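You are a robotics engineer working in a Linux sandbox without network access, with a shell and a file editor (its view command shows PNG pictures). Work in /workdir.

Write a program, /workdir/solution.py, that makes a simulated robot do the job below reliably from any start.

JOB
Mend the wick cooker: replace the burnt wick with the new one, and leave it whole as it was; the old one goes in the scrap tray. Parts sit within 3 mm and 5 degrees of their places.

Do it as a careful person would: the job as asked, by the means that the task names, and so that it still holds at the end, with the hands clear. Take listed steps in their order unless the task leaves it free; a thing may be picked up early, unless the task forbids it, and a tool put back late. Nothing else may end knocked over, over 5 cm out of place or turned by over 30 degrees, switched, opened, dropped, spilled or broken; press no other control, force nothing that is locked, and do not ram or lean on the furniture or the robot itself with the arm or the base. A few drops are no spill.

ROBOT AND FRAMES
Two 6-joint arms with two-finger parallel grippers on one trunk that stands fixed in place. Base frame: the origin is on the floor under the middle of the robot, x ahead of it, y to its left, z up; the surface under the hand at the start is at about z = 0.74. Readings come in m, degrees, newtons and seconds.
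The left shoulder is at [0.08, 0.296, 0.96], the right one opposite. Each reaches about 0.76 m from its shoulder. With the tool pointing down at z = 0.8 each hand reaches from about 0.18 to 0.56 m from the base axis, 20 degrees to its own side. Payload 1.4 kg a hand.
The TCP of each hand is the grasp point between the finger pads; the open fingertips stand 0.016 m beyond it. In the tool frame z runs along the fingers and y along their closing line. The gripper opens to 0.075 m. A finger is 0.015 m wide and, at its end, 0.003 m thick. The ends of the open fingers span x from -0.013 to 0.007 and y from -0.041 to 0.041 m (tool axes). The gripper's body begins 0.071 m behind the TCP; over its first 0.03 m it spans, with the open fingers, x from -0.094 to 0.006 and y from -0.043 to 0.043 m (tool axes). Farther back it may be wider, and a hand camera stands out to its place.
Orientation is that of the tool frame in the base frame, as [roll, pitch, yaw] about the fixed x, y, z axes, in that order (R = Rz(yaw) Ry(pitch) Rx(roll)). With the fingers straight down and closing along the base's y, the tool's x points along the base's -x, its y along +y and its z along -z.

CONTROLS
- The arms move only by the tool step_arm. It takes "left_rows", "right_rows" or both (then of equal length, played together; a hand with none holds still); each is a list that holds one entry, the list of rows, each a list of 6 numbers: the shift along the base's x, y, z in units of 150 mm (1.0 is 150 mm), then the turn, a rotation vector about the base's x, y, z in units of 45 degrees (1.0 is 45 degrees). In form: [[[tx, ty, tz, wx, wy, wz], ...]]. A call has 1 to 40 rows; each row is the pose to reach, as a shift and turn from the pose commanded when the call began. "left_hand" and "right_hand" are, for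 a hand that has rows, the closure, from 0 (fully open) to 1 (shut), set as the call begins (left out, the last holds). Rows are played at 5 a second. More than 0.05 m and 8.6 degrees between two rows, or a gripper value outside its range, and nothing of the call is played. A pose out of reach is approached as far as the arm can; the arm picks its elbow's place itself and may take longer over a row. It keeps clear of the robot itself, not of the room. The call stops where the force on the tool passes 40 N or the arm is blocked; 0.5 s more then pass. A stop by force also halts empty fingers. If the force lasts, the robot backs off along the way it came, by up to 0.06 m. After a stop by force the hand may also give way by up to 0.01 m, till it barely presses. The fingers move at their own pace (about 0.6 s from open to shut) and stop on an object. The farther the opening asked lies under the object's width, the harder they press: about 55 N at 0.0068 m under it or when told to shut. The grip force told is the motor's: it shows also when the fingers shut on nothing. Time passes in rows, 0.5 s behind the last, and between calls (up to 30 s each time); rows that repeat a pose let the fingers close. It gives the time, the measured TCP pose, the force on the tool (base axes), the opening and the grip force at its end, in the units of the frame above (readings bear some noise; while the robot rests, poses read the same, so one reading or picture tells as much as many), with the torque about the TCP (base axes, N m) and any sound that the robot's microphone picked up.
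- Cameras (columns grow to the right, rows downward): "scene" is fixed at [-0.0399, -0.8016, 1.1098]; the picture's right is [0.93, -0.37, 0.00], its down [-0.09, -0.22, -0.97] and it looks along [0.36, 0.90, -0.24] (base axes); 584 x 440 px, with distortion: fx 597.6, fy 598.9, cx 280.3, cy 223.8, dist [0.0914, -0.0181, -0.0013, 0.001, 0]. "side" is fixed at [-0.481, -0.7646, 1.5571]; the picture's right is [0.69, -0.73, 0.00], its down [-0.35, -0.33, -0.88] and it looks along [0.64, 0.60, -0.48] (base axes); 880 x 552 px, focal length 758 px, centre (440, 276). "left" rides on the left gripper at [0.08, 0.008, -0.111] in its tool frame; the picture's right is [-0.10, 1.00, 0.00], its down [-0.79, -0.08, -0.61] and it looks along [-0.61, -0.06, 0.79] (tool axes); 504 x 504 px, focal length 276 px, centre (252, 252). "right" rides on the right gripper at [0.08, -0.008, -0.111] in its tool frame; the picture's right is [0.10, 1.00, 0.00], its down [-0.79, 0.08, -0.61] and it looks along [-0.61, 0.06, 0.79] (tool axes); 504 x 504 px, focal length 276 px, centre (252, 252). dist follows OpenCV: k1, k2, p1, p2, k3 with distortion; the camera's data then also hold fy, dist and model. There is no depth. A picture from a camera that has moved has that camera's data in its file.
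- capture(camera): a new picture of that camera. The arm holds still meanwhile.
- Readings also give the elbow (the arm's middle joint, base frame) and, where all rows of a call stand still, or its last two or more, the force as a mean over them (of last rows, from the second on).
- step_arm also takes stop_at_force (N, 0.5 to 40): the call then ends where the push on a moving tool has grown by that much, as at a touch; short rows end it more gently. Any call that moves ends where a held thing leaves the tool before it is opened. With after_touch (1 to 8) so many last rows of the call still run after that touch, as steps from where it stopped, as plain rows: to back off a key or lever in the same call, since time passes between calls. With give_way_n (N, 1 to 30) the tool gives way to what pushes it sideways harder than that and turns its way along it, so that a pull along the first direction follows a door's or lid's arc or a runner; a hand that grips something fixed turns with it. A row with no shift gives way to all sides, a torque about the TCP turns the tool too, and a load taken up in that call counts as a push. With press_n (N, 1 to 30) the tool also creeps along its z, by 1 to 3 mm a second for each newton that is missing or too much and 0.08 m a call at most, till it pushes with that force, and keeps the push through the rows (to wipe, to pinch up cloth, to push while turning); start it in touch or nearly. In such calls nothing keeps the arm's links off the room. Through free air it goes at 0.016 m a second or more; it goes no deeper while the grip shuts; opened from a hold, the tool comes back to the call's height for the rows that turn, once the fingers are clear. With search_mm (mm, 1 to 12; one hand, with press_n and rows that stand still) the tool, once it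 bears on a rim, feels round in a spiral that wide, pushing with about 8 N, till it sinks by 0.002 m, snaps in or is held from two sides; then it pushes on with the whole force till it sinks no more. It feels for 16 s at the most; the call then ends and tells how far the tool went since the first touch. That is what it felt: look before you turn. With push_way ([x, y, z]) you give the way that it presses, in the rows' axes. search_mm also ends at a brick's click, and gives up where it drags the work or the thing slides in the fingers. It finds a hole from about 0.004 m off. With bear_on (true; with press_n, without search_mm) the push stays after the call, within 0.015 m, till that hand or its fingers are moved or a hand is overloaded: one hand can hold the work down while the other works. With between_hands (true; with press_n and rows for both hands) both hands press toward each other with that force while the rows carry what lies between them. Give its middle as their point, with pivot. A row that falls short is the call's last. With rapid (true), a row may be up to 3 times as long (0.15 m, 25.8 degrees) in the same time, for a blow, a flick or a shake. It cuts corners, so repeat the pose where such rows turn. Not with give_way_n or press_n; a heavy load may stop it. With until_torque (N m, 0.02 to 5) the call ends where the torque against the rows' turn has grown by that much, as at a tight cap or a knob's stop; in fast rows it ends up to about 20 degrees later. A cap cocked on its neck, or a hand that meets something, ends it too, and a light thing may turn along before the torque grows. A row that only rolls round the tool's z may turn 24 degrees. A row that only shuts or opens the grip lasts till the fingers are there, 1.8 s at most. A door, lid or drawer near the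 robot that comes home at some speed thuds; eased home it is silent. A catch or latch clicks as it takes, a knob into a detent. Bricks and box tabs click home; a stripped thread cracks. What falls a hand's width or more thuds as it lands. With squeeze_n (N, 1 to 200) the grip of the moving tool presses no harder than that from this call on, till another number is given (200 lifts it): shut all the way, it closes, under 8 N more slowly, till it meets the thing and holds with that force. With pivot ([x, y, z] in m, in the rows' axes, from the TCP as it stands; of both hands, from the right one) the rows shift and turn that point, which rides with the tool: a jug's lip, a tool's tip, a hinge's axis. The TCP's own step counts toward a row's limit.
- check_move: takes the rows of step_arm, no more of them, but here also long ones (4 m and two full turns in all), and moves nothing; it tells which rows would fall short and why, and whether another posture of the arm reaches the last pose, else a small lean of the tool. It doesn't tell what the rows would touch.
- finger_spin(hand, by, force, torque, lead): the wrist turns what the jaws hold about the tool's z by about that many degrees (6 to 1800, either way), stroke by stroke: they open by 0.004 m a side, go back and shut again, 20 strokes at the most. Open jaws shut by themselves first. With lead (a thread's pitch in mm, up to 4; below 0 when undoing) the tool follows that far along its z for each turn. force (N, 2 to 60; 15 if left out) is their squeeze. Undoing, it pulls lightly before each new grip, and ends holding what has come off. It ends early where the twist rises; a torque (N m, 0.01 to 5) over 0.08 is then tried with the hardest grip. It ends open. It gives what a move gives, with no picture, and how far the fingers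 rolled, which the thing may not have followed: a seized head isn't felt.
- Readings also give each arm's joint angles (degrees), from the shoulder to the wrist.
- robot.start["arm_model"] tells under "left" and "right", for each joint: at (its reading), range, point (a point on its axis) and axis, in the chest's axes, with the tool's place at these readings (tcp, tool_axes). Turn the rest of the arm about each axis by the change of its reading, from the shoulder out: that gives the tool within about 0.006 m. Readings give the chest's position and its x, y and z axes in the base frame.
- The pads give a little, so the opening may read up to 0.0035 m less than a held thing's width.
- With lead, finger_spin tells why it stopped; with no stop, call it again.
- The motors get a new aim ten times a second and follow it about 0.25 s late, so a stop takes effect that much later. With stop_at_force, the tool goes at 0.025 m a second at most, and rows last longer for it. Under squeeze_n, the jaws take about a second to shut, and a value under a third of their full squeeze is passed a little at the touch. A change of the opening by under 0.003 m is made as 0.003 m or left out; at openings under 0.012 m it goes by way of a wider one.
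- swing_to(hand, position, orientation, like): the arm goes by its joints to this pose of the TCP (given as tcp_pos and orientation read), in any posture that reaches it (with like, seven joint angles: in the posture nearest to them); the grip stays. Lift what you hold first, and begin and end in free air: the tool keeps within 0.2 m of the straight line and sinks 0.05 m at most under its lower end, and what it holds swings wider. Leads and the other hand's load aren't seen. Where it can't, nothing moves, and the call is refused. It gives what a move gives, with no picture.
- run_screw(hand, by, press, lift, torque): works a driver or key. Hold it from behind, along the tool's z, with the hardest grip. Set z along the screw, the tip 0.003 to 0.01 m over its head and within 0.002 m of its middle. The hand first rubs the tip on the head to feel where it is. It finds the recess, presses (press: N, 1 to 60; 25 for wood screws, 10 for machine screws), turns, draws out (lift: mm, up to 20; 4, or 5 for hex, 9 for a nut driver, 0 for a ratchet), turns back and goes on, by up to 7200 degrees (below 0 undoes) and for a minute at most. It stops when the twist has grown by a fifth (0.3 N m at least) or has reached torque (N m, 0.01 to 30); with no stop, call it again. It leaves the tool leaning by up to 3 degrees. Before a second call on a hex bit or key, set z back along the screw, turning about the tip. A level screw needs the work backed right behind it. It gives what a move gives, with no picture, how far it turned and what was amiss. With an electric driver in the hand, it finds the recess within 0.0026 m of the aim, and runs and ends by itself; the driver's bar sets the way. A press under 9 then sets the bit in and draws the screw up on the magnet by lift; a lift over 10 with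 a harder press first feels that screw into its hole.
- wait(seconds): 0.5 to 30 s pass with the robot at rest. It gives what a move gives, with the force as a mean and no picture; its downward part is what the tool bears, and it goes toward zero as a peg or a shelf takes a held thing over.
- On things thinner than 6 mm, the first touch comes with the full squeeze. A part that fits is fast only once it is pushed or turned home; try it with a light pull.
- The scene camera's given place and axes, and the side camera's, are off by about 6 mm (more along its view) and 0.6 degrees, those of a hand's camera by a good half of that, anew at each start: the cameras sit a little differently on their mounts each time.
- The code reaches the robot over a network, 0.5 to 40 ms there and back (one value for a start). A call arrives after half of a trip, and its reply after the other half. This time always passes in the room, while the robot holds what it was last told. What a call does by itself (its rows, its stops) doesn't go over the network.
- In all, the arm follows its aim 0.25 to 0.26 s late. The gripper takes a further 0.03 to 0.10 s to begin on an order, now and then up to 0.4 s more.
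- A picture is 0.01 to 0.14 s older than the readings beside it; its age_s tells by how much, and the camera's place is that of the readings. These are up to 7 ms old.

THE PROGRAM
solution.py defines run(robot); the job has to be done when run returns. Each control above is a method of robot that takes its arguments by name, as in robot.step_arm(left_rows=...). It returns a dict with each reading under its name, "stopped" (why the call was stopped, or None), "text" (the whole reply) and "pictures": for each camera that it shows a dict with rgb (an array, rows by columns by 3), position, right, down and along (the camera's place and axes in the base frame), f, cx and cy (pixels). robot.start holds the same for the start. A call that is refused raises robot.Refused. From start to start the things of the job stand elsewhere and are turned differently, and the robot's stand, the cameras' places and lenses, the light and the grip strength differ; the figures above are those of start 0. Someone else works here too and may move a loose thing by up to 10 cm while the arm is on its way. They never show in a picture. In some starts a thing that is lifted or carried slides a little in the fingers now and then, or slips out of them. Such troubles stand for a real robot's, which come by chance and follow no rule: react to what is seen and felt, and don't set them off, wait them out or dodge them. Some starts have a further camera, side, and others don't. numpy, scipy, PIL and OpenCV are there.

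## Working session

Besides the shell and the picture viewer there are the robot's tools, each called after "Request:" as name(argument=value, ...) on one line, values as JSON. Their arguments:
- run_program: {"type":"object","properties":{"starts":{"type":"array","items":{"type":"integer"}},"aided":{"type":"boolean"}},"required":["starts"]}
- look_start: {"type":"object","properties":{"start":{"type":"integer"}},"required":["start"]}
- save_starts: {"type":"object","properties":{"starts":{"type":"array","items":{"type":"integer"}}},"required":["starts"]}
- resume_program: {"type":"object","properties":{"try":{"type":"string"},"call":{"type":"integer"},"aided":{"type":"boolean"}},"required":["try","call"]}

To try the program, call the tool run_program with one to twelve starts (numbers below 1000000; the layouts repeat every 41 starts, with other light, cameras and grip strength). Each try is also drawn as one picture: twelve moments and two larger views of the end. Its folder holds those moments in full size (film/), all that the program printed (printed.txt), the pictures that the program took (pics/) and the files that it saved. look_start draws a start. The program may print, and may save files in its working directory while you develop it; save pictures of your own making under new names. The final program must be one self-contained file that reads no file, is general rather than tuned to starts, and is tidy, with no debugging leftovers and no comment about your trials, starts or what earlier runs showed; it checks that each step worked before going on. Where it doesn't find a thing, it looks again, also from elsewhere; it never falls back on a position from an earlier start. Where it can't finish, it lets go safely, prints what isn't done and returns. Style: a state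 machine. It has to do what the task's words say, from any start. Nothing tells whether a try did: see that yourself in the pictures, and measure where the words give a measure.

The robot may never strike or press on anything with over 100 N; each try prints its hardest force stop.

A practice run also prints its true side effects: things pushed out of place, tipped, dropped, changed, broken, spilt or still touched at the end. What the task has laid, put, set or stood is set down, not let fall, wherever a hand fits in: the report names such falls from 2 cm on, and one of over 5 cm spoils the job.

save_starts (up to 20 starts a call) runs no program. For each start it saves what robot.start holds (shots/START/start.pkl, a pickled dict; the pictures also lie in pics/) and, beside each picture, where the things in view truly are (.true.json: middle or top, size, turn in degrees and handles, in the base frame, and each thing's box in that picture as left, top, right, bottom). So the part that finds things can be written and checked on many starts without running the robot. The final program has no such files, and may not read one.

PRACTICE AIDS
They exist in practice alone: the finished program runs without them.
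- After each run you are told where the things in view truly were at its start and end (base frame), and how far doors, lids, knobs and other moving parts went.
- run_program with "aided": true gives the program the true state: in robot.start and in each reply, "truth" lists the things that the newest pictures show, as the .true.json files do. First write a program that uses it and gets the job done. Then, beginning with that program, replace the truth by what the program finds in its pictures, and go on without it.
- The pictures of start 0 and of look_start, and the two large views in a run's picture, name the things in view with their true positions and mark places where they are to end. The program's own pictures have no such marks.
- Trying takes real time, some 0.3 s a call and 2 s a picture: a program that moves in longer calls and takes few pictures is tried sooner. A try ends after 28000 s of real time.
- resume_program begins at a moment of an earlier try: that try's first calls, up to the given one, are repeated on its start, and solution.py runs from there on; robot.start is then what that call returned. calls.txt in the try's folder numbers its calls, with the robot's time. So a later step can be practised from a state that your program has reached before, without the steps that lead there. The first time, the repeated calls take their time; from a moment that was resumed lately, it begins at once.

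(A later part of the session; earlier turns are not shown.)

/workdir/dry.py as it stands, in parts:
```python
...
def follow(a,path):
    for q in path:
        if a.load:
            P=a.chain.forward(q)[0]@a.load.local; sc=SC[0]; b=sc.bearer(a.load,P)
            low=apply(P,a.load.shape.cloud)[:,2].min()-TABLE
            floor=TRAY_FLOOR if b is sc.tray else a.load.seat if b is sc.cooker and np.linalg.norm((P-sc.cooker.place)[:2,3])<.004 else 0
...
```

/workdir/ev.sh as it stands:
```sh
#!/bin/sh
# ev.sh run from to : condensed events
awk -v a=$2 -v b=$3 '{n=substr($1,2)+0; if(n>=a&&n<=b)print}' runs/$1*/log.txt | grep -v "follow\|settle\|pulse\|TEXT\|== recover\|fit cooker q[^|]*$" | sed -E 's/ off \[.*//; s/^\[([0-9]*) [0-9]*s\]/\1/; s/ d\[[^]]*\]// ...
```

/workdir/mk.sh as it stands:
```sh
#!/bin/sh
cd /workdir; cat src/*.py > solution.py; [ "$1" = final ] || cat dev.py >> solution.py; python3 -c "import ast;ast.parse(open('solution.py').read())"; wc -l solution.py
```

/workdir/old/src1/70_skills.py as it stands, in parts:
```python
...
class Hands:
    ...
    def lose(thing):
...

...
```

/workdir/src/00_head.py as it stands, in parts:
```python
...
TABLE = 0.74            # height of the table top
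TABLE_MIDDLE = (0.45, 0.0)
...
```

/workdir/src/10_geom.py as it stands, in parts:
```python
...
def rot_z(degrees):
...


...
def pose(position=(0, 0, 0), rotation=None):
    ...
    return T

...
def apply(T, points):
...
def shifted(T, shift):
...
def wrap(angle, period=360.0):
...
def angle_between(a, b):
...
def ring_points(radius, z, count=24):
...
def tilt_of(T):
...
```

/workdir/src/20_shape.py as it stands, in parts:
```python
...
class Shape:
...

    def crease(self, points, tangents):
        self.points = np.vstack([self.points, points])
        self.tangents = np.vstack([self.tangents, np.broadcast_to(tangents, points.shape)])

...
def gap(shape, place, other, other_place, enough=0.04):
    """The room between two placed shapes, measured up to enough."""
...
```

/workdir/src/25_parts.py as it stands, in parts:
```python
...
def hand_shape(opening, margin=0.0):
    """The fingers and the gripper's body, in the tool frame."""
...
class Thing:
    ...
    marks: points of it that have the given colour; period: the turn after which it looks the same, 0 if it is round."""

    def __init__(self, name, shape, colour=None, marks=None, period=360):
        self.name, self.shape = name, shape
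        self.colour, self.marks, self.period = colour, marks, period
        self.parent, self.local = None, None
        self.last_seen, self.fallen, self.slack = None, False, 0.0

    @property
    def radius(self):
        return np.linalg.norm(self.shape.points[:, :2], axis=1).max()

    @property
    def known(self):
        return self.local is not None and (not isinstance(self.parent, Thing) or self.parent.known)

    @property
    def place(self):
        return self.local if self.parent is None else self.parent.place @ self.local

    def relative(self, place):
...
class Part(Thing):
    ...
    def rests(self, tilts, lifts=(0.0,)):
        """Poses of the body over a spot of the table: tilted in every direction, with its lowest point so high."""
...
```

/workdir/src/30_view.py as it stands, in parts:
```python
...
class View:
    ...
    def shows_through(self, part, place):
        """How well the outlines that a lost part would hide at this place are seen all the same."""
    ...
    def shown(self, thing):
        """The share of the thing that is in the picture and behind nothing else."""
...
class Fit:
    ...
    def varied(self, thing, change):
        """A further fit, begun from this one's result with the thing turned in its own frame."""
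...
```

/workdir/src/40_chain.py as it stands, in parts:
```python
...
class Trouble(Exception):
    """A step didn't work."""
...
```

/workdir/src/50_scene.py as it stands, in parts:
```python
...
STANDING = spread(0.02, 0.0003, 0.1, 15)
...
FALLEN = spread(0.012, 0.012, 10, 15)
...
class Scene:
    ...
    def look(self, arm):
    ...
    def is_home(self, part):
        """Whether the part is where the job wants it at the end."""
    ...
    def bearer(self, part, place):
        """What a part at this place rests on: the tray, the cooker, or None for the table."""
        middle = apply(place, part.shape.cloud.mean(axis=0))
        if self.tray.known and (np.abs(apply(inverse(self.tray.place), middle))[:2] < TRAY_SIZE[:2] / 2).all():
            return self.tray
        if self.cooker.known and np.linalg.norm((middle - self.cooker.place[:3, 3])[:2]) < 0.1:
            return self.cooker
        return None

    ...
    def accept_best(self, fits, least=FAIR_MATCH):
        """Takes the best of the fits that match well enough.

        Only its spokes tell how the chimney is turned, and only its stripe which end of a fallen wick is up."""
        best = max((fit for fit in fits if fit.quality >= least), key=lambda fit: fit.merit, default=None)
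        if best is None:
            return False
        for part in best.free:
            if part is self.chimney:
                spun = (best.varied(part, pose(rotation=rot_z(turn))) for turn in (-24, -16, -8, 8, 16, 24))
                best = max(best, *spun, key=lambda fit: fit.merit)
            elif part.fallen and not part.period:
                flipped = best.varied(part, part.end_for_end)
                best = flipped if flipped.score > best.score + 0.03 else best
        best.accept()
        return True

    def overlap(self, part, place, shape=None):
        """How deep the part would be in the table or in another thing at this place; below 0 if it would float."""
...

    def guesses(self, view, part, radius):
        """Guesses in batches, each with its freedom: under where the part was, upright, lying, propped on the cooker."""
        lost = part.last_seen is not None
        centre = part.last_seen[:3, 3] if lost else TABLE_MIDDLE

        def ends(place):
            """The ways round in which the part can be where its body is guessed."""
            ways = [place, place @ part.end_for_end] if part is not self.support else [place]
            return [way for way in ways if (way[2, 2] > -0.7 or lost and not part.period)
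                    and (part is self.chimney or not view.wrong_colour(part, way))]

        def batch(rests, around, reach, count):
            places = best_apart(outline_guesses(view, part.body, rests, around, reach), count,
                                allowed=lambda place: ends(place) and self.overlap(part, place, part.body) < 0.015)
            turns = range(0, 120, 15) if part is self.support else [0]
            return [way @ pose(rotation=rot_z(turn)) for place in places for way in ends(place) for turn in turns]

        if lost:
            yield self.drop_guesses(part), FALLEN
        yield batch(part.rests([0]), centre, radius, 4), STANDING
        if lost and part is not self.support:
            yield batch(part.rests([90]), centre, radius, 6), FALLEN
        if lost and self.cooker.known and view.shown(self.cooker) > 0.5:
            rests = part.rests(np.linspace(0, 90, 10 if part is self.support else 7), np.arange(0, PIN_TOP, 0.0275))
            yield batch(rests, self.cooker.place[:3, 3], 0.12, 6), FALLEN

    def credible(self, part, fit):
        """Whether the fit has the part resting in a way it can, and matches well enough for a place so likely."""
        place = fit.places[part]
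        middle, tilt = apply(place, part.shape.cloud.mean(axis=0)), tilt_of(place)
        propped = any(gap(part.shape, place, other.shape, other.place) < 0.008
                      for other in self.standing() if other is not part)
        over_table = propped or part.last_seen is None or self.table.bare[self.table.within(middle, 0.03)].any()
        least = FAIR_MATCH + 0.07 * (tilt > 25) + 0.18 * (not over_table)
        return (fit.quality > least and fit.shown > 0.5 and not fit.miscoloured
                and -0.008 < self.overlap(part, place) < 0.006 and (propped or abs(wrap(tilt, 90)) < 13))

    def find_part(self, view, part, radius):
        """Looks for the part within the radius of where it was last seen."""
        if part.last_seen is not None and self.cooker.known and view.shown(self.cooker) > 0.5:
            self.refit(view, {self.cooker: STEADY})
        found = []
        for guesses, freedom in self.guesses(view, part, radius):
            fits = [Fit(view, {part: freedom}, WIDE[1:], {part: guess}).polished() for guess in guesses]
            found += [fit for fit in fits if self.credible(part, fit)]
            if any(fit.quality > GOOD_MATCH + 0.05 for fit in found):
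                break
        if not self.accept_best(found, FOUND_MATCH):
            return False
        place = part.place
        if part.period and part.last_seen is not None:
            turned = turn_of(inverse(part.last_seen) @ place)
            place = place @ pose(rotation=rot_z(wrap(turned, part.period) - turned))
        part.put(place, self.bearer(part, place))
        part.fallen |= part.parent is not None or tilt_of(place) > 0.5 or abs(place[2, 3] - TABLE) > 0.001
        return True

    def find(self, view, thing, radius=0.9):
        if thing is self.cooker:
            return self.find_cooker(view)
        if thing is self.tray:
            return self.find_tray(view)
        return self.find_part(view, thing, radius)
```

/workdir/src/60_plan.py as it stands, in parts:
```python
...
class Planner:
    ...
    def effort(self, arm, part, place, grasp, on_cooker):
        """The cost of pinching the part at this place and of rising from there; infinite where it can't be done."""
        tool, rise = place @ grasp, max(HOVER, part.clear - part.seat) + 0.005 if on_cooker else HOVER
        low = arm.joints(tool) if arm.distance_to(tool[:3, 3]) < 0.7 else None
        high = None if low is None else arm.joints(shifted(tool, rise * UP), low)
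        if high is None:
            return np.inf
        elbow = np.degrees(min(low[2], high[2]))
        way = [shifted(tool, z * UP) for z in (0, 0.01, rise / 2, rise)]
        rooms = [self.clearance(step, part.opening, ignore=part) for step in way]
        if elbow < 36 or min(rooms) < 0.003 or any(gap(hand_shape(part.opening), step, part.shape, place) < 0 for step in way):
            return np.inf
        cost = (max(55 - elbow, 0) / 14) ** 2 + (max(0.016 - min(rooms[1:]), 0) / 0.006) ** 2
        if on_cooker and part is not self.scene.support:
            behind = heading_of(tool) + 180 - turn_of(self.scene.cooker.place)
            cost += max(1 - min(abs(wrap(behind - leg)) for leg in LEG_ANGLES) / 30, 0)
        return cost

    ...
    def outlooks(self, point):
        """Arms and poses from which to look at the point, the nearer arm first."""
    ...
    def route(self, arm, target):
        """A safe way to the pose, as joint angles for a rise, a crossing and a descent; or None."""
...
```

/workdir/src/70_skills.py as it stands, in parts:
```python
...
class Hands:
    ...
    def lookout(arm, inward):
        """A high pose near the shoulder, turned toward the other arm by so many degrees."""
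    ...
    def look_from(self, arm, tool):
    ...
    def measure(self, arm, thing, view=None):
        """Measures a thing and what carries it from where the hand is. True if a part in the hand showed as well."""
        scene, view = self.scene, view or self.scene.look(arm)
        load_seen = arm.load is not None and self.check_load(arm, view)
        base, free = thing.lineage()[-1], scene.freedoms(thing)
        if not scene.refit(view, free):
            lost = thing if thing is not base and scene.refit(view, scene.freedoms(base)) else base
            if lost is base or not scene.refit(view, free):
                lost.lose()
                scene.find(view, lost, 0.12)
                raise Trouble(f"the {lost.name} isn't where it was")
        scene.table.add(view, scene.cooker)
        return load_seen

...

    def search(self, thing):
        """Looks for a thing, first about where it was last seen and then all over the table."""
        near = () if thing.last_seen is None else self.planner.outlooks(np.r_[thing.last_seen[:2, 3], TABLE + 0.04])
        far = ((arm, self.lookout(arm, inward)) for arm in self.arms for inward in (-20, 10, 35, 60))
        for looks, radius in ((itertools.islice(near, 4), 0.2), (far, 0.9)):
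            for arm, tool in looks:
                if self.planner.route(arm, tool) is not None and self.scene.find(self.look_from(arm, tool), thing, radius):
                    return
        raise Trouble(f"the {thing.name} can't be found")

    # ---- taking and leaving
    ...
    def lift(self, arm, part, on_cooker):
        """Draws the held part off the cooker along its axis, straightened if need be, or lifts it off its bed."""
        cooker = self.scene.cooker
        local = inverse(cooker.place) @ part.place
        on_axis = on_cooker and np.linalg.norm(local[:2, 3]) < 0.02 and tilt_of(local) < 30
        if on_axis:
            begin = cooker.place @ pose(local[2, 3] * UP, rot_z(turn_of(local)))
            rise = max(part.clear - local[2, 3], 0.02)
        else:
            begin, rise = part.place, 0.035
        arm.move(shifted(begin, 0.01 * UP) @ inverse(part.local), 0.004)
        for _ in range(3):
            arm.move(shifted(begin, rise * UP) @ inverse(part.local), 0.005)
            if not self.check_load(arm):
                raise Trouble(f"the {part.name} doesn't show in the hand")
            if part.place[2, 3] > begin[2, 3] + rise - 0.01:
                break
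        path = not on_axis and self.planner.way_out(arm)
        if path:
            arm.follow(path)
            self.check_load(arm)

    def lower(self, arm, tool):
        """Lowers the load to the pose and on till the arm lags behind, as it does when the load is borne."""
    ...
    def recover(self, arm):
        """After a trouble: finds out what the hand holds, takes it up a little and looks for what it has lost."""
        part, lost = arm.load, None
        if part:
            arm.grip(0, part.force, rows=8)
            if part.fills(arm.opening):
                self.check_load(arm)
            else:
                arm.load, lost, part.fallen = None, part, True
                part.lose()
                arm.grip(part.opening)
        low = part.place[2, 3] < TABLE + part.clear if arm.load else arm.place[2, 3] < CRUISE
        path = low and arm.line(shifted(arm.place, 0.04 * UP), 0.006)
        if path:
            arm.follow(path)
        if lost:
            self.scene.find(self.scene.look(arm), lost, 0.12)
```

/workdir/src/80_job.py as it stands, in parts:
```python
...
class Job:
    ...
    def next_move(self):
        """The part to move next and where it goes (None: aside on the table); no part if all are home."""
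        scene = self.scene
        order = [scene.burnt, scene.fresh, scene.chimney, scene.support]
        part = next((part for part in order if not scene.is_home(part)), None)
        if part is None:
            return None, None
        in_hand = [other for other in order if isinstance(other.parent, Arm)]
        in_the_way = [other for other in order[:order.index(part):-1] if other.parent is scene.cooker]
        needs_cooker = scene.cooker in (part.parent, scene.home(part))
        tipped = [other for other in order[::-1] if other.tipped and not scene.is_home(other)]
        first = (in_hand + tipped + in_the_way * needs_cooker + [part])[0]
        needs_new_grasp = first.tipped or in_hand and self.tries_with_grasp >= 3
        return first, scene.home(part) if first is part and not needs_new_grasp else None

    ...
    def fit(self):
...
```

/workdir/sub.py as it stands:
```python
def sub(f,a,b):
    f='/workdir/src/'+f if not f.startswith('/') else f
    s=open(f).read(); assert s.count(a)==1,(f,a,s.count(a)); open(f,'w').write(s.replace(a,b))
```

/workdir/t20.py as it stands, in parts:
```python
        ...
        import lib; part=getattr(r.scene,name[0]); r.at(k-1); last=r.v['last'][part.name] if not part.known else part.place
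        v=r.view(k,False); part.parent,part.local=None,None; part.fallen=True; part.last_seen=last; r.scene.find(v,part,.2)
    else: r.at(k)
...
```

```bash
cd /workdir && cp -r src old/src3 && cat > e1.py <<'EOF'
from sub import sub
# --- scene
sub('50_scene.py','''        Only its spokes tell how the chimney is turned, and only its stripe which end of a fallen wick is up."""''',
'''        Only small details tell which way round a fallen tube lies and how the chimney is turned."""''')
sub('50_scene.py','''            if part is self.chimney:
                spun = (best.varied(part, pose(rotation=rot_z(turn))) for turn in (-24, -16, -8, 8, 16, 24))
                best = max(best, *spun, key=lambda fit: fit.merit)
            elif part.fallen and not part.period:
                flipped = best.varied(part, part.end_for_end)
                best = flipped if flipped.score > best.score + 0.03 else best
''','''            if part.fallen and part is not self.support:
                flipped = best.varied(part, part.end_for_end)
                if flipped.score - 0.06 * flipped.miscoloured > best.score - 0.06 * best.miscoloured + 0.03:
                    best = flipped
            if part is self.chimney:
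                spun = (best.varied(part, pose(rotation=rot_z(turn))) for turn in (-24, -16, -8, 8, 16, 24))
                best = max(best, *spun, key=lambda fit: fit.merit)
''')
sub('50_scene.py','''    def guesses(self, view, part, radius):''','''    def guesses(self, view, part):''')
sub('50_scene.py','''        lost = part.last_seen is not None
        centre = part.last_seen[:3, 3] if lost else TABLE_MIDDLE
''','''        lost = part.last_seen is not None
''')
sub('50_scene.py','''        def batch(rests, around, reach, count):''','''        def batch(rests, count, around=TABLE_MIDDLE, reach=0.9):''')
sub('50_scene.py','''        yield batch(part.rests([0]), centre, radius, 4), STANDING
        if lost and part is not self.support:
            yield batch(part.rests([90]), centre, radius, 6), FALLEN
''','''        yield batch(part.rests([0]), 4), STANDING
        if lost and part is not self.support:
            yield batch(part.rests([90]), 8), FALLEN
''')
sub('50_scene.py','''            yield batch(rests, self.cooker.place[:3, 3], 0.12, 6), FALLEN''','''            yield batch(rests, 6, self.cooker.place[:3, 3], 0.12), FALLEN''')
sub('50_scene.py','''                and -0.008 < self.overlap(part, place) < 0.006 and (propped or abs(wrap(tilt, 90)) < 13))

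    def find_part(self, view, part, radius):
        """Looks for the part within the radius of where it was last seen."""
''','''                and -0.008 < self.overlap(part, place) < 0.006 and (propped or abs(wrap(tilt, 90)) < 13)
                and fit.view.shows_through(part, place) < 0.2)

    def find_part(self, view, part, batches):
        """Tries the batches of guesses for a part whose place isn't known."""
''')
sub('50_scene.py','''        for guesses, freedom in self.guesses(view, part, radius):''','''        for guesses, freedom in batches:''')
sub('50_scene.py','''    def find(self, view, thing, radius=0.9):''','''    def find_again(self, view, part):
        """Whether this picture bears out a find; if not, the part is lost as before."""
        guesses = [shifted(part.place, shift) for shift in (np.zeros(3), *ring_points(0.015, 0, 4))]
        part.parent, part.local = None, None
        return self.find_part(view, part, [(guesses, FALLEN)])

    def find(self, view, thing):''')
sub('50_scene.py','''        return self.find_part(view, thing, radius)''','''        return self.find_part(view, thing, self.guesses(view, thing))''')
# --- planner
sub('60_plan.py','''        if elbow < 36 or min(rooms) < 0.003 or any(gap(hand_shape(part.opening), step, part.shape, place) < 0 for step in way):
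            return np.inf''','''        collides = min(rooms) < 0.003 or any(gap(hand_shape(part.opening), step, part.shape, place) < 0 for step in way)
        if collides or elbow < (27 if part.fallen else 36):
            return np.inf''')
# --- skills
sub('70_skills.py','''                lost.lose()
                scene.find(view, lost, 0.12)
''','''                lost.lose()
''')
sub('70_skills.py','''    def search(self, thing):
        """Looks for a thing, first about where it was last seen and then all over the table."""
        near = () if thing.last_seen is None else self.planner.outlooks(np.r_[thing.last_seen[:2, 3], TABLE + 0.04])
        far = ((arm, self.lookout(arm, inward)) for arm in self.arms for inward in (-20, 10, 35, 60))
        for looks, radius in ((itertools.islice(near, 4), 0.2), (far, 0.9)):
            for arm, tool in looks:
                if self.planner.route(arm, tool) is not None and self.scene.find(self.look_from(arm, tool), thing, radius):
                    return
        raise Trouble(f"the {thing.name} can't be found")
''','''    def views(self, looks):
        """Pictures from those of the arms and poses that can be got to."""
        return (self.look_from(arm, tool) for arm, tool in looks if self.planner.route(arm, tool) is not None)

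    def search_views(self, thing):
        """Pictures of the place where the thing was last seen, of the far side of the table, and of all of it."""
        near = ()
        if thing.last_seen is not None:
            x, y = spot = thing.last_seen[:2, 3]
            yield self.scene.look(min(self.arms, key=lambda arm: np.linalg.norm(arm.place[:2, 3] - spot)))
            near = self.planner.outlooks([x, y, TABLE + 0.04])
            yield from self.views(itertools.islice(near, 2))
            for aside in (0, 0.25, -0.25):
                yield from self.views(itertools.islice(self.planner.outlooks([0.62, y + aside, TABLE + 0.04]), 1))
        yield from self.views((arm, self.lookout(arm, inward)) for arm in self.arms for inward in (-20, 10, 35, 60))
        yield from self.views(near)

    def search(self, thing):
        """Looks for a thing all over the table. One that has fallen has to be seen from two sides."""
        for view in self.search_views(thing):
            if self.scene.find(view, thing) and (not thing.fallen or self.confirm(thing, view.eye)):
                return
        raise Trouble(f"the {thing.name} can't be found")

    def confirm(self, part, first_eye):
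        """Looks at a part that has just been found from another side, if there is one from which it shows."""
        middle = apply(part.place, part.shape.cloud.mean(axis=0))
        looks = ((arm, tool) for arm, tool in self.planner.outlooks(middle)
                 if angle_between(apply(tool, arm.mount[:3, 3]) - middle, first_eye - middle) > 15)
        for view in itertools.islice(self.views(looks), 3):
            if view.shown(part) > 0.65:
                return self.scene.find_again(view, part)
        return True
''')
sub('70_skills.py','''        """After a trouble: finds out what the hand holds, takes it up a little and looks for what it has lost."""
        part, lost = arm.load, None
''','''        """After a trouble: finds out what the hand holds and takes it up a little."""
        part = arm.load
''')
sub('70_skills.py','''                arm.load, lost, part.fallen = None, part, True''','''                arm.load, part.fallen = None, True''')
sub('70_skills.py','''            arm.follow(path)
        if lost:
            self.scene.find(self.scene.look(arm), lost, 0.12)
''','''            arm.follow(path)
''')
sub('80_job.py','''        tipped = [other for other in order[::-1] if other.tipped and not scene.is_home(other)]
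        first = (in_hand + tipped + in_the_way * needs_cooker + [part])[0]''','''        askew = [other for other in order[::-1] if other.fallen and tilt_of(other.place) > 10 and not scene.is_home(other)]
        first = (in_hand + askew + in_the_way * needs_cooker + [part])[0]''')
sub('/workdir/t18.py','r.scene.find(v,part,.2)','r.scene.find(v,part)')
sub('/workdir/t20.py','r.scene.find(v,part,.2)','r.scene.find(v,part)')
EOF
python3 e1.py && (python3 t18.py 014_start215:support:14,15,18 016_start254:support:16 017_start261:burnt:34,38 > /tmp/a.txt & python3 t18.py 014_start212:burnt:37,41 017_start265:fresh:45,47 017_start277:burnt:32,33,35,37,38 > /tmp/b.txt; wait; cat /tmp/a.txt /tmp/b.txt)
```

```text
014_start215 14 True 18s q0.70 [456.88 202.15 816.95] tilt61 ov2 cooker
014_start215 15 True 18s q0.63 [456.77 201.4  817.04] tilt61 ov2 cooker
014_start215 18 True 21s q0.68 [457.22 202.62 818.83] tilt61 ov-0 cooker
016_start254 16 True 20s q0.57 [359.68 137.13 872.45] tilt47 ov-2 cooker
017_start261 34 True 3s q0.79 [400.54  41.31 764.42] tilt89 ov3 None
017_start261 38 True 4s q0.71 [402.95  39.82 768.16] tilt90 ov0 None
014_start212 37 True 12s q0.69 [ 589.   -239.25  739.94] tilt0 ov1 None
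014_start212 41 False 4s
017_start265 45 True 9s q0.61 [567.76 107.56 789.93] tilt180 ov0 None
017_start265 47 False 10s
017_start277 32 False 12s
017_start277 33 True 11s q0.60 [682.02  66.5  766.52] tilt91 ov3 None
017_start277 35 False 9s
017_start277 37 False 9s
017_start277 38 False 9s
```

```bash
cd /workdir && python3 t18.py 014_start212:burnt:37,41 017_start265:fresh:45,47 017_start277:burnt:33,38
```

```text
014_start212 37 True 11s q0.69 [ 589.   -239.25  739.94] tilt0 ov1 None
014_start212 41 False 4s
017_start265 45 True 8s q0.61 [567.76 107.56 789.93] tilt180 ov0 None
017_start265 47 False 10s
017_start277 33 True 10s q0.60 [682.02  66.5  766.52] tilt91 ov3 None
017_start277 38 False 9s
```

View /workdir/v/a.png

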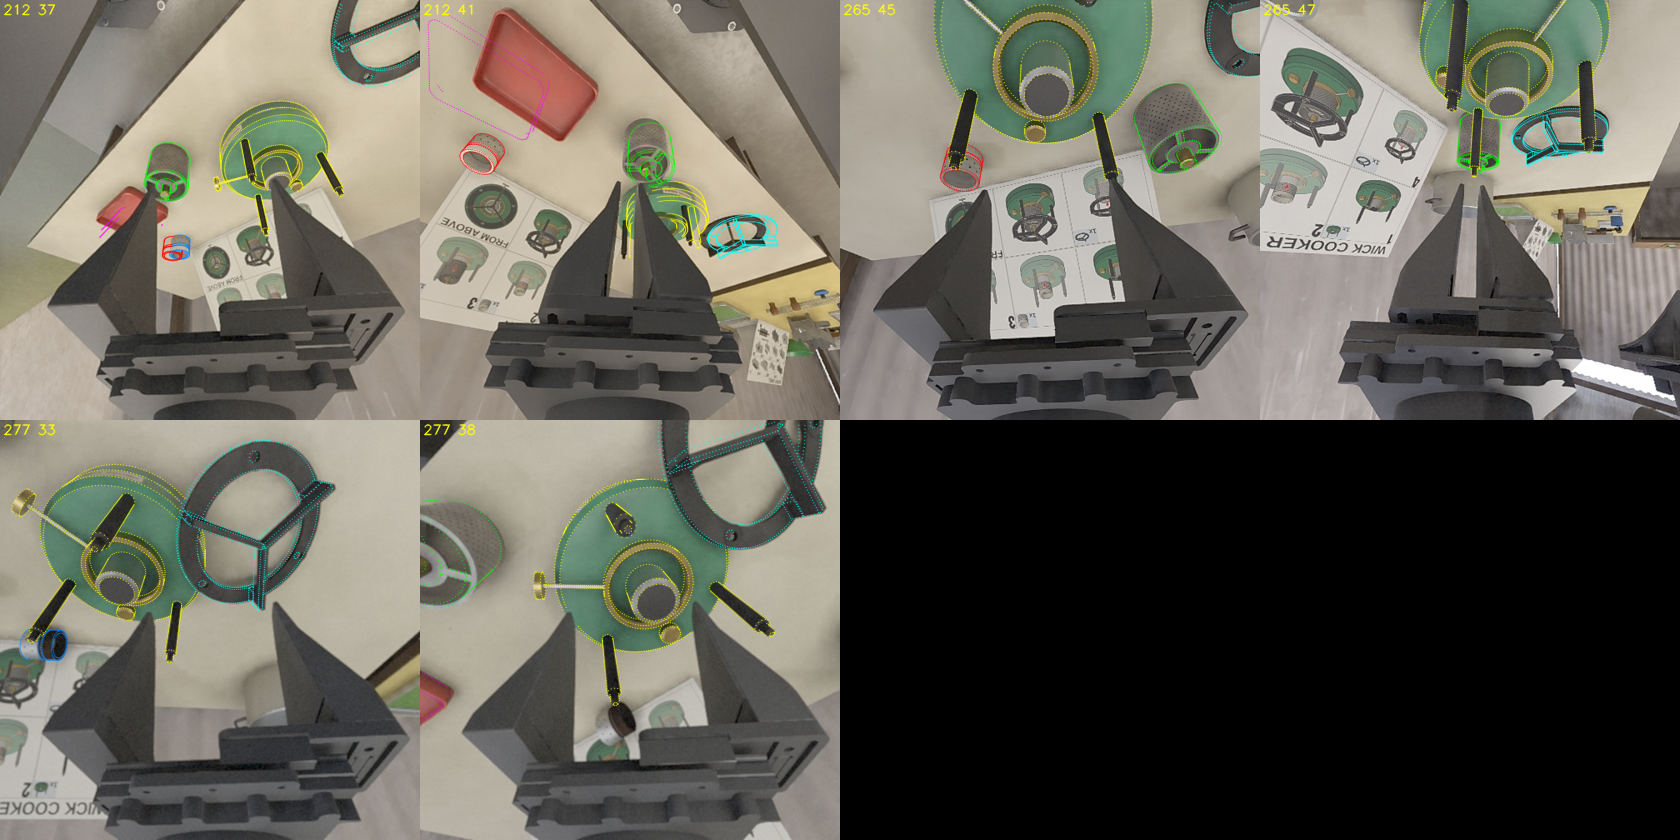

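```bash
cd /workdir && cat > e2.py <<'EOF'
from sub import sub
sub('20_shape.py','''    def crease(self, points, tangents):''','''    @property
    def middle(self):
        return self.cloud.mean(axis=0)

    def crease(self, points, tangents):''')
sub('50_scene.py','''        middle = apply(place, part.shape.cloud.mean(axis=0))
        if self.tray''','''        middle = apply(place, part.shape.middle)
        if self.tray''')
sub('50_scene.py','''        middle, tilt = apply(place, part.shape.cloud.mean(axis=0)), tilt_of(place)
''','''        middle, tilt = apply(place, part.shape.middle), tilt_of(place)
        if any(np.linalg.norm(apply(wick.place, wick.shape.middle) - middle) < 0.04
               for wick in (self.burnt, self.fresh) if wick.known and wick.parent is not self.cooker):
            return False
''')
sub('70_skills.py','''apply(part.place, part.shape.cloud.mean(axis=0))''','''apply(part.place, part.shape.middle)''')
EOF
python3 e2.py && python3 t18.py 014_start212:burnt:37 017_start265:fresh:45 & cd /workdir; sleep 2; python3 dry.py "range(0,12)" fresh 180 2>&1 | cut -c1-220; wait
```

```text
014_start212 37 False 12s
017_start265 45 True 8s q0.61 [567.76 107.56 789.93] tilt180 ov0 None
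0 OK 10s at[333   4] axis-43 gap32 new<r(l45,t90,c16) new>rtab(l-45,t90,c10) new<r(l-45,t0,c15) new>rtab(l45,t0,c3) 10 
1 OK 9s at[497 121] axis-68 gap27 new<r(l45,t90,c16) new>rtab(l-45,t90,c11) new<r(l-45,t0,c15) new>rtab(l45,t0,c3) 12 
2 FAIL 24s at[471 481] axis-114 gap2 new:NONE 5 {'reconsider: there is no way to move the ne': 4}
3 OK 9s at[383  25] axis-50 gap20 new<r(l45,t90,c15) new>rtab(l-45,t90,c12) new<r(l-45,t0,c15) new>rtab(l45,t0,c3) 10 
4 OK 8s at[305 317] axis-94 gap37 new<l(l45,t90,c18) new>ltab(l-45,t90,c13) new<l(l45,t0,c17) new>ltab(l-45,t0,c9) 10 
5 OK 9s at[557  31] axis-62 gap40 new<r(l45,t90,c15) new>rtab(l-45,t90,c11) new<r(l-45,t0,c15) new>rtab(l45,t0,c3) 12 
6 FAIL 48s at[348 272] axis-84 gap17 new<l(l45,t90,c15) new>ltab(l-45,t90,c12) new<l(l20,t90,c12) new>ltab(l20,t90,c7) new<l(l20,t90,c12) new>ltab(l20,t90,c7) new<l(l20,t90,c12) new>ltab(l20,t90,c7) 23 
7 OK 12s at[580  14] axis-61 gap23 new<r(l50,t90,c19) new>rtab(l-40,t90,c12) new<r(l-45,t0,c15) new>rtab(l45,t0,c3) 10 
8 OK 9s at[429   7] axis-52 gap25 new<r(l45,t90,c17) new>rtab(l-45,t90,c11) new<r(l-45,t0,c15) new>rtab(l45,t0,c3) 10 
9 OK 11s at[555  -1] axis-121 gap40 new<r(l45,t90,c15) new>rtab(l-45,t90,c11) new<r(l-45,t0,c15) new>rtab(l45,t0,c3) 12 
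10 OK 10s at[582 -36] axis-117 gap40 new<r(l45,t90,c15) new>rtab(l-45,t90,c11) new<r(l-45,t0,c15) new>rtab(l45,t0,c3) 10 
11 FAIL 23s at[548 530] axis-115 gap35 new:NONE 5 {'reconsider: there is no way to move the ne': 4}
```

```bash
cd /workdir && python3 dry.py "range(0,6)" | cut -c1-150 && ./mk.sh
```

```text
0 OK 3s   12 
1 OK 3s   12 
2 OK 8s  pan<l(l35,t0,c24) pan>ltab(l35,t0,c21) 12 
3 OK 5s   12 
4 OK 4s   12 
5 OK 3s   12 
2194 solution.py
```

Request:
run_program(starts=[278,280,281,282,283,284,286,261])

```text
start 278: the program ran to its end; ended at 220 s after 60 calls; force stops 0; side effects: none; picture: runs/018_start278/film.png
truly, at the start (base frame, m): wick cooker middle [0.368, 0.151, 0.816], turned -113.0 degrees; new wick middle [0.514, -0.206, 0.765], turned -84.0 degrees; burner chimney middle [0.375, 0.148, 0.844], turned -113.0 degrees; pan support middle [0.376, 0.148, 0.897], turned -112.0 degrees; burnt wick middle [0.375, 0.148, 0.82], turned -113.0 degrees; stove scrap top [0.25, -0.18, 0.744], turned -90.0 degrees; scrap tray middle [0.25, -0.18, 0.754], turned -90.0 degrees; cooker leaflet middle [0.663, 0.081, 0.873], turned -94.0 degrees
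truly, at the end (base frame, m): wick cooker middle [0.369, 0.151, 0.816], turned -112.0 degrees; new wick middle [0.514, -0.206, 0.765], turned -84.0 degrees; burner chimney middle [0.375, 0.149, 0.844], turned -113.0 degrees; pan support middle [0.368, 0.204, 0.856], turned -130.0 degrees; burnt wick middle [0.375, 0.149, 0.82], turned -113.0 degrees; stove scrap top [0.25, -0.18, 0.744], turned -90.0 degrees; scrap tray middle [0.25, -0.18, 0.754], turned -90.0 degrees
set_down: TEST DROP pan support r35 z181
reconsider: there is no way to move the pan support
reconsider: there is no way to move the pan support
reconsider: there is no way to move the pan support
reconsider: there is no way to move the pan support
Not done: the pan support isn't in its place; the burnt wick isn't in its place; the new wick isn't in its place; the cooker still has its burnt wick
calls 60 looks 24 robot s 220.3 real s 310 cpu 88

start 280: the program ran to its end; ended at 548 s after 257 calls; force stops 0; side effects: stove chimney is still touched; picture: runs/018_start280/film.png
truly, at the start (base frame, m): wick cooker middle [0.419, 0.101, 0.816], turned -53.0 degrees; new wick middle [0.489, -0.197, 0.765], turned -175.0 degrees; burner chimney middle [0.425, 0.106, 0.844], turned -53.0 degrees; pan support middle [0.426, 0.106, 0.897], turned -53.0 degrees; burnt wick middle [0.425, 0.106, 0.82], turned -53.0 degrees; stove scrap top [0.35, -0.23, 0.744], turned -90.0 degrees; scrap tray middle [0.35, -0.23, 0.754], turned -90.0 degrees; cooker leaflet middle [0.69, 0.053, 0.873], turned -95.0 degrees
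truly, at the end (base frame, m): wick cooker middle [0.419, 0.101, 0.816], turned -53.0 degrees; new wick middle [0.425, 0.105, 0.82], turned -121.0 degrees; burner chimney middle [0.45, 0.099, 0.925], turned -52.0 degrees; pan support middle [0.458, 0.349, 0.757], turned -17.0 degrees; burnt wick middle [0.345, -0.231, 0.769], turned 47.0 degrees; stove scrap top [0.35, -0.23, 0.744], turned -90.0 degrees; cooker leaflet middle [0.69, 0.053, 0.873], turned -95.0 degrees; scrap tray middle [0.35, -0.23, 0.754], turned -90.0 degrees
take: the cooker isn't where it was
take: the cooker isn't where it was
set_down: TEST DROP burnt wick r60 z126
fit: the cooker isn't where it was
^^^^^^^^^^^
  File "solution.py", line 1204, in accept_best
    best.accept()
    ~~~~~~~~~~~^^
  File "solution.py", line 2122, in g
    if after: after(r,c,*a,**k)
              ~~~~~^^^^^^^^^^^^
  File "solution.py", line 2135, in _acc
    elif isinstance(t.parent,Arm) and np.linalg.norm((t.place-_st['sc'].cooker.place)[:2,3])<.03: o=inverse(_st['sc'].cooker.place)@t.place; s+=f' REL{o[:3,3]*1e3} tilt{tilt_of(o):.1f} turn{turn_of(o):.1f}'
                                                      ~~~~~~~^~~~~~~~~~~~~~~~~~~~~~~
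TypeError: unsupported operand type(s) for -: 'float' and 'NoneType'

calls 257 looks 82 robot s 547.7 real s 698 cpu 73

start 281: the program ran to its end; ended at 560 s after 294 calls; force stops 0; side effects: none; picture: runs/018_start281/film.png
truly, at the start (base frame, m): wick cooker middle [0.461, 0.146, 0.816], turned -131.0 degrees; new wick middle [0.458, -0.086, 0.765], turned 24.0 degrees; burner chimney middle [0.467, 0.141, 0.844], turned -131.0 degrees; pan support middle [0.467, 0.14, 0.897], turned -131.0 degrees; burnt wick middle [0.467, 0.141, 0.82], turned -131.0 degrees; stove scrap top [0.35, -0.23, 0.744], turned -90.0 degrees; scrap tray middle [0.35, -0.23, 0.754], turned -90.0 degrees; cooker leaflet middle [0.747, -0.018, 0.873], turned -97.0 degrees
truly, at the end (base frame, m): wick cooker middle [0.461, 0.146, 0.816], turned -131.0 degrees; new wick middle [0.467, 0.14, 0.82], turned 46.0 degrees; burner chimney middle [0.468, 0.14, 0.844], turned -131.0 degrees; pan support middle [0.468, 0.14, 0.897], turned -130.0 degrees; burnt wick middle [0.357, -0.229, 0.769], turned -156.0 degrees; stove scrap top [0.35, -0.23, 0.744], turned -90.0 degrees; scrap tray middle [0.35, -0.23, 0.754], turned -90.0 degrees
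set_down: TEST DROP pan support r73 z181
solution.py:821: RuntimeWarning: divide by zero encountered in divide
  columns, rows = (np.clip(value / depth, -1, size).astype(int) for value, size in ((x, view.width), (y, view.height)))
take: the left arm stopped in row 13 (left hand): the held thing left the tool; the commanded pose is now the measured one
take: the right arm can't reach far enough
The cooker has its new wick and is whole again; the burnt wick is in the scrap tray.
calls 294 looks 86 robot s 560.1 real s 728 cpu 65

start 282: the program ran to its end; ended at 172 s after 40 calls; force stops 0; side effects: none; picture: runs/018_start282/film.png
truly, at the start (base frame, m): wick cooker middle [0.291, 0.105, 0.816], turned -65.0 degrees; new wick middle [0.403, -0.134, 0.765], turned -130.0 degrees; burner chimney middle [0.298, 0.108, 0.844], turned -65.0 degrees; pan support middle [0.299, 0.108, 0.897], turned -65.0 degrees; burnt wick middle [0.298, 0.108, 0.82], turned -65.0 degrees; stove scrap top [0.25, -0.13, 0.744], turned -90.0 degrees; scrap tray middle [0.25, -0.13, 0.754], turned -90.0 degrees; cooker leaflet middle [0.655, 0.082, 0.873], turned -95.0 degrees
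truly, at the end (base frame, m): wick cooker middle [0.291, 0.105, 0.816], turned -65.0 degrees; new wick middle [0.403, -0.134, 0.765], turned -130.0 degrees; burner chimney middle [0.298, 0.108, 0.844], turned -65.0 degrees; pan support middle [0.299, 0.108, 0.897], turned -65.0 degrees; burnt wick middle [0.298, 0.108, 0.82], turned -65.0 degrees; stove scrap top [0.25, -0.13, 0.744], turned -90.0 degrees
reconsider: there is no way to move the pan support
reconsider: there is no way to move the pan support
reconsider: there is no way to move the pan support
reconsider: there is no way to move the pan support
Not done: the burnt wick isn't in its place; the new wick isn't in its place; the cooker still has its burnt wick
calls 40 looks 18 robot s 172.2 real s 244 cpu 70

start 283: the program ran to its end; ended at 492 s after 213 calls; force stops 0; side effects: none; picture: runs/018_start283/film.png
truly, at the start (base frame, m): wick cooker middle [0.457, 0.141, 0.816], turned -114.0 degrees; new wick middle [0.585, -0.071, 0.765], turned 145.0 degrees; burner chimney middle [0.464, 0.138, 0.844], turned -114.0 degrees; pan support middle [0.464, 0.138, 0.897], turned -114.0 degrees; burnt wick middle [0.464, 0.138, 0.82], turned -114.0 degrees; stove scrap top [0.4, -0.18, 0.744], turned -90.0 degrees; scrap tray middle [0.4, -0.18, 0.754], turned -90.0 degrees
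truly, at the end (base frame, m): wick cooker middle [0.457, 0.141, 0.816], turned -114.0 degrees; new wick middle [0.463, 0.138, 0.82], turned -151.0 degrees; burner chimney middle [0.343, 0.315, 0.789], turned -73.0 degrees; pan support middle [0.517, 0.325, 0.757], turned -88.0 degrees; burnt wick middle [0.397, -0.179, 0.769], turned -167.0 degrees; stove scrap top [0.4, -0.18, 0.744], turned -90.0 degrees; scrap tray middle [0.4, -0.18, 0.754], turned -90.0 degrees
set_down: TEST DROP pan support r197 z109
take: the chimney isn't where it was
reconsider: there is no way to move the chimney
reconsider: there is no way to move the chimney
reconsider: there is no way to move the chimney
reconsider: there is no way to move the chimney
Not done: the pan support isn't in its place; the chimney isn't in its place
calls 213 looks 73 robot s 491.7 real s 596 cpu 77

start 284: the program ran to its end; ended at 465 s after 209 calls; force stops 0; side effects: none; picture: runs/018_start284/film.png
truly, at the start (base frame, m): wick cooker middle [0.319, 0.188, 0.816], turned -133.0 degrees; new wick middle [0.45, -0.008, 0.765], turned -115.0 degrees; burner chimney middle [0.324, 0.183, 0.844], turned -133.0 degrees; pan support middle [0.325, 0.183, 0.897], turned -133.0 degrees; burnt wick middle [0.324, 0.183, 0.82], turned -133.0 degrees; stove scrap top [0.25, -0.08, 0.744], turned -90.0 degrees; scrap tray middle [0.25, -0.08, 0.754], turned -90.0 degrees; cooker leaflet middle [0.637, 0.077, 0.873], turned -89.0 degrees
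truly, at the end (base frame, m): wick cooker middle [0.319, 0.188, 0.816], turned -133.0 degrees; new wick middle [0.45, -0.008, 0.765], turned -115.0 degrees; burner chimney middle [0.408, 0.603, 0.779], turned -146.0 degrees; pan support middle [0.388, 0.42, 0.757], turned -68.0 degrees; burnt wick middle [0.324, 0.183, 0.82], turned -133.0 degrees; stove scrap top [0.25, -0.08, 0.744], turned -90.0 degrees
set_down: TEST DROP chimney r94 z131
take: the left arm can't reach far enough
take: the chimney has been moved
take: the fingers don't get around the chimney
take: the left arm can't reach far enough
take: the chimney has been moved
take: the left arm can't reach far enough
take: the chimney has been moved
take: the fingers don't get around the chimney
take: the chimney has been moved
take: the chimney has been moved
Not done: the pan support isn't in its place; the chimney isn't in its place; the burnt wick isn't in its place; the new wick isn't in its place; the cooker still has its burnt wick
calls 209 looks 62 robot s 464.7 real s 563 cpu 86

start 286: the program ran to its end; ended at 266 s after 109 calls; force stops 0; side effects: stove wick burnt was dropped, not set down; picture: runs/018_start286/film.png
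truly, at the start (base frame, m): wick cooker middle [0.419, 0.114, 0.816], turned -98.0 degrees; new wick middle [0.583, -0.104, 0.765], turned -137.0 degrees; burner chimney middle [0.426, 0.113, 0.844], turned -98.0 degrees; pan support middle [0.427, 0.113, 0.897], turned -98.0 degrees; burnt wick middle [0.426, 0.113, 0.82], turned -98.0 degrees; stove scrap top [0.35, -0.13, 0.744], turned -90.0 degrees; scrap tray middle [0.35, -0.13, 0.754], turned -90.0 degrees
truly, at the end (base frame, m): wick cooker middle [0.419, 0.114, 0.816], turned -98.0 degrees; new wick middle [0.588, -0.104, 0.765], turned -137.0 degrees; burner chimney middle [0.378, 0.427, 0.789], turned -48.0 degrees; pan support middle [0.526, 0.34, 0.757], turned -85.0 degrees; burnt wick middle [0.529, -0.118, 0.767], turned 11.0 degrees; stove scrap top [0.35, -0.13, 0.744], turned -90.0 degrees
set_down: TEST DROP burnt wick r47 z125
reconsider: there is no way to move the burnt wick
reconsider: there is no way to move the burnt wick
reconsider: there is no way to move the burnt wick
reconsider: there is no way to move the burnt wick
Not done: the pan support isn't in its place; the chimney isn't in its place; the burnt wick isn't in its place; the new wick isn't in its place
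calls 109 looks 40 robot s 265.9 real s 335 cpu 52

start 261: the program ran to its end; ended at 816 s after 447 calls; force stops 0; side effects: none; picture: runs/018_start261/film.png
truly, at the start (base frame, m): wick cooker middle [0.475, 0.311, 0.816], turned -106.0 degrees; new wick middle [0.508, 0.018, 0.765], turned 117.0 degrees; burner chimney middle [0.482, 0.309, 0.844], turned -106.0 degrees; pan support middle [0.483, 0.309, 0.897], turned -106.0 degrees; burnt wick middle [0.482, 0.309, 0.82], turned -106.0 degrees; stove scrap top [0.35, -0.08, 0.744], turned -90.0 degrees; scrap tray middle [0.35, -0.08, 0.754], turned -90.0 degrees
truly, at the end (base frame, m): wick cooker middle [0.475, 0.311, 0.816], turned -106.0 degrees; new wick middle [0.481, 0.309, 0.82], turned 152.0 degrees; burner chimney middle [0.481, 0.309, 0.844], turned -106.0 degrees; pan support middle [0.482, 0.309, 0.897], turned -106.0 degrees; burnt wick middle [0.348, -0.08, 0.769], turned 75.0 degrees; stove scrap top [0.35, -0.08, 0.744], turned -90.0 degrees
set_down: TEST DROP burnt wick r71 z165
take: the burnt wick has been moved
reconsider: there is no way to move the burnt wick
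take: the chimney isn't where it was
fit: TEST DROP chimney r58 z131
take: the left arm can't reach far enough
The cooker has its new wick and is whole again; the burnt wick is in the scrap tray.
calls 447 looks 142 robot s 816.5 real s 1022 cpu 90
```

```bash
cd /workdir && ls runs | tail -8 && ./ev.sh 018_start282 0 40 200 | head -40
```

```text
018_start261
018_start278
018_start280
018_start281
018_start282
018_start283
018_start284
018_start286
1 LOOK 0 left [283 178 1028]
1 mount 0.77 [2 -2 1 0 0 0]
3 LOOK 1 left [242 484 1029]
3 mount 0.81 [2 -1 1 0 0 0]
4 LOOK 2 right [398 -303 883]
4 mount 0.72 [-3 1 5 0 0 -0]
7 LOOK 3 right [242 -480 1028]
7 mount 0.74 [-3 1 5 -0 0 -0]
8 grip l 0.01 -> 0.0103
10 LOOK 4 left [301 211 1029] :nofit [] :nofit [] :fit new wick q0.70 at[427 -151] 0.0
12 LOOK 5 left [211 86 1030] :nofit [] :fit scrap tray q0.78 at[246 -140] 91.8
14 LOOK 6 left [311 367 1029] :nofit []
15 grip r 0.01 -> 0.0101
18 LOOK 7 right [259 -130 1032] :fit scrap tray q0.83 at[253 -131] 90 | new wick q0.76 at[406 -134] 0.0
20 LOOK 8 right [319 -277 1028] :fit scrap tray q0.86 at[250 -136] 90 | new wick q0.80 at[404 -139] -0.0
20 plan pan support NONE
20 !!TROUBLE there is no way to move the pan support
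20 == search pan support
21 LOOK 9 right [321 -276 1029] :nofit []
24 LOOK 10 left [230 149 998] :fit pan support q0.72 at[297 105] -63.7
27 LOOK 11 right [250 37 1059] :fit pan support q0.63 at[298 107] -63 z139 tilt0
27 plan pan support NONE
27 !!TROUBLE there is no way to move the pan support
27 == search pan support
28 LOOK 12 right [250 35 1055] :fit pan support q0.63 at[298 107] -63 z139 tilt0
31 LOOK 13 left [233 152 1052] :fit pan support q0.70 at[299 107] -64 z140 tilt0
31 plan pan support NONE
31 !!TROUBLE there is no way to move the pan support
31 == search pan support
32 LOOK 14 left [234 155 1050] :fit pan support q0.70 at[298 107] -64 z140 tilt0
35 LOOK 15 right [252 38 1057] :fit pan support q0.63 at[298 107] -64 z139 tilt0
35 plan pan support NONE
35 !!TROUBLE there is no way to move the pan support
35 == search pan support
36 LOOK 16 right [251 38 1057] :fit pan support q0.63 at[298 106] 55 z139 tilt0
39 LOOK 17 left [234 150 1052] :fit pan support q0.71 at[298 107] -64 z140 tilt0
39 plan pan support NONE
```

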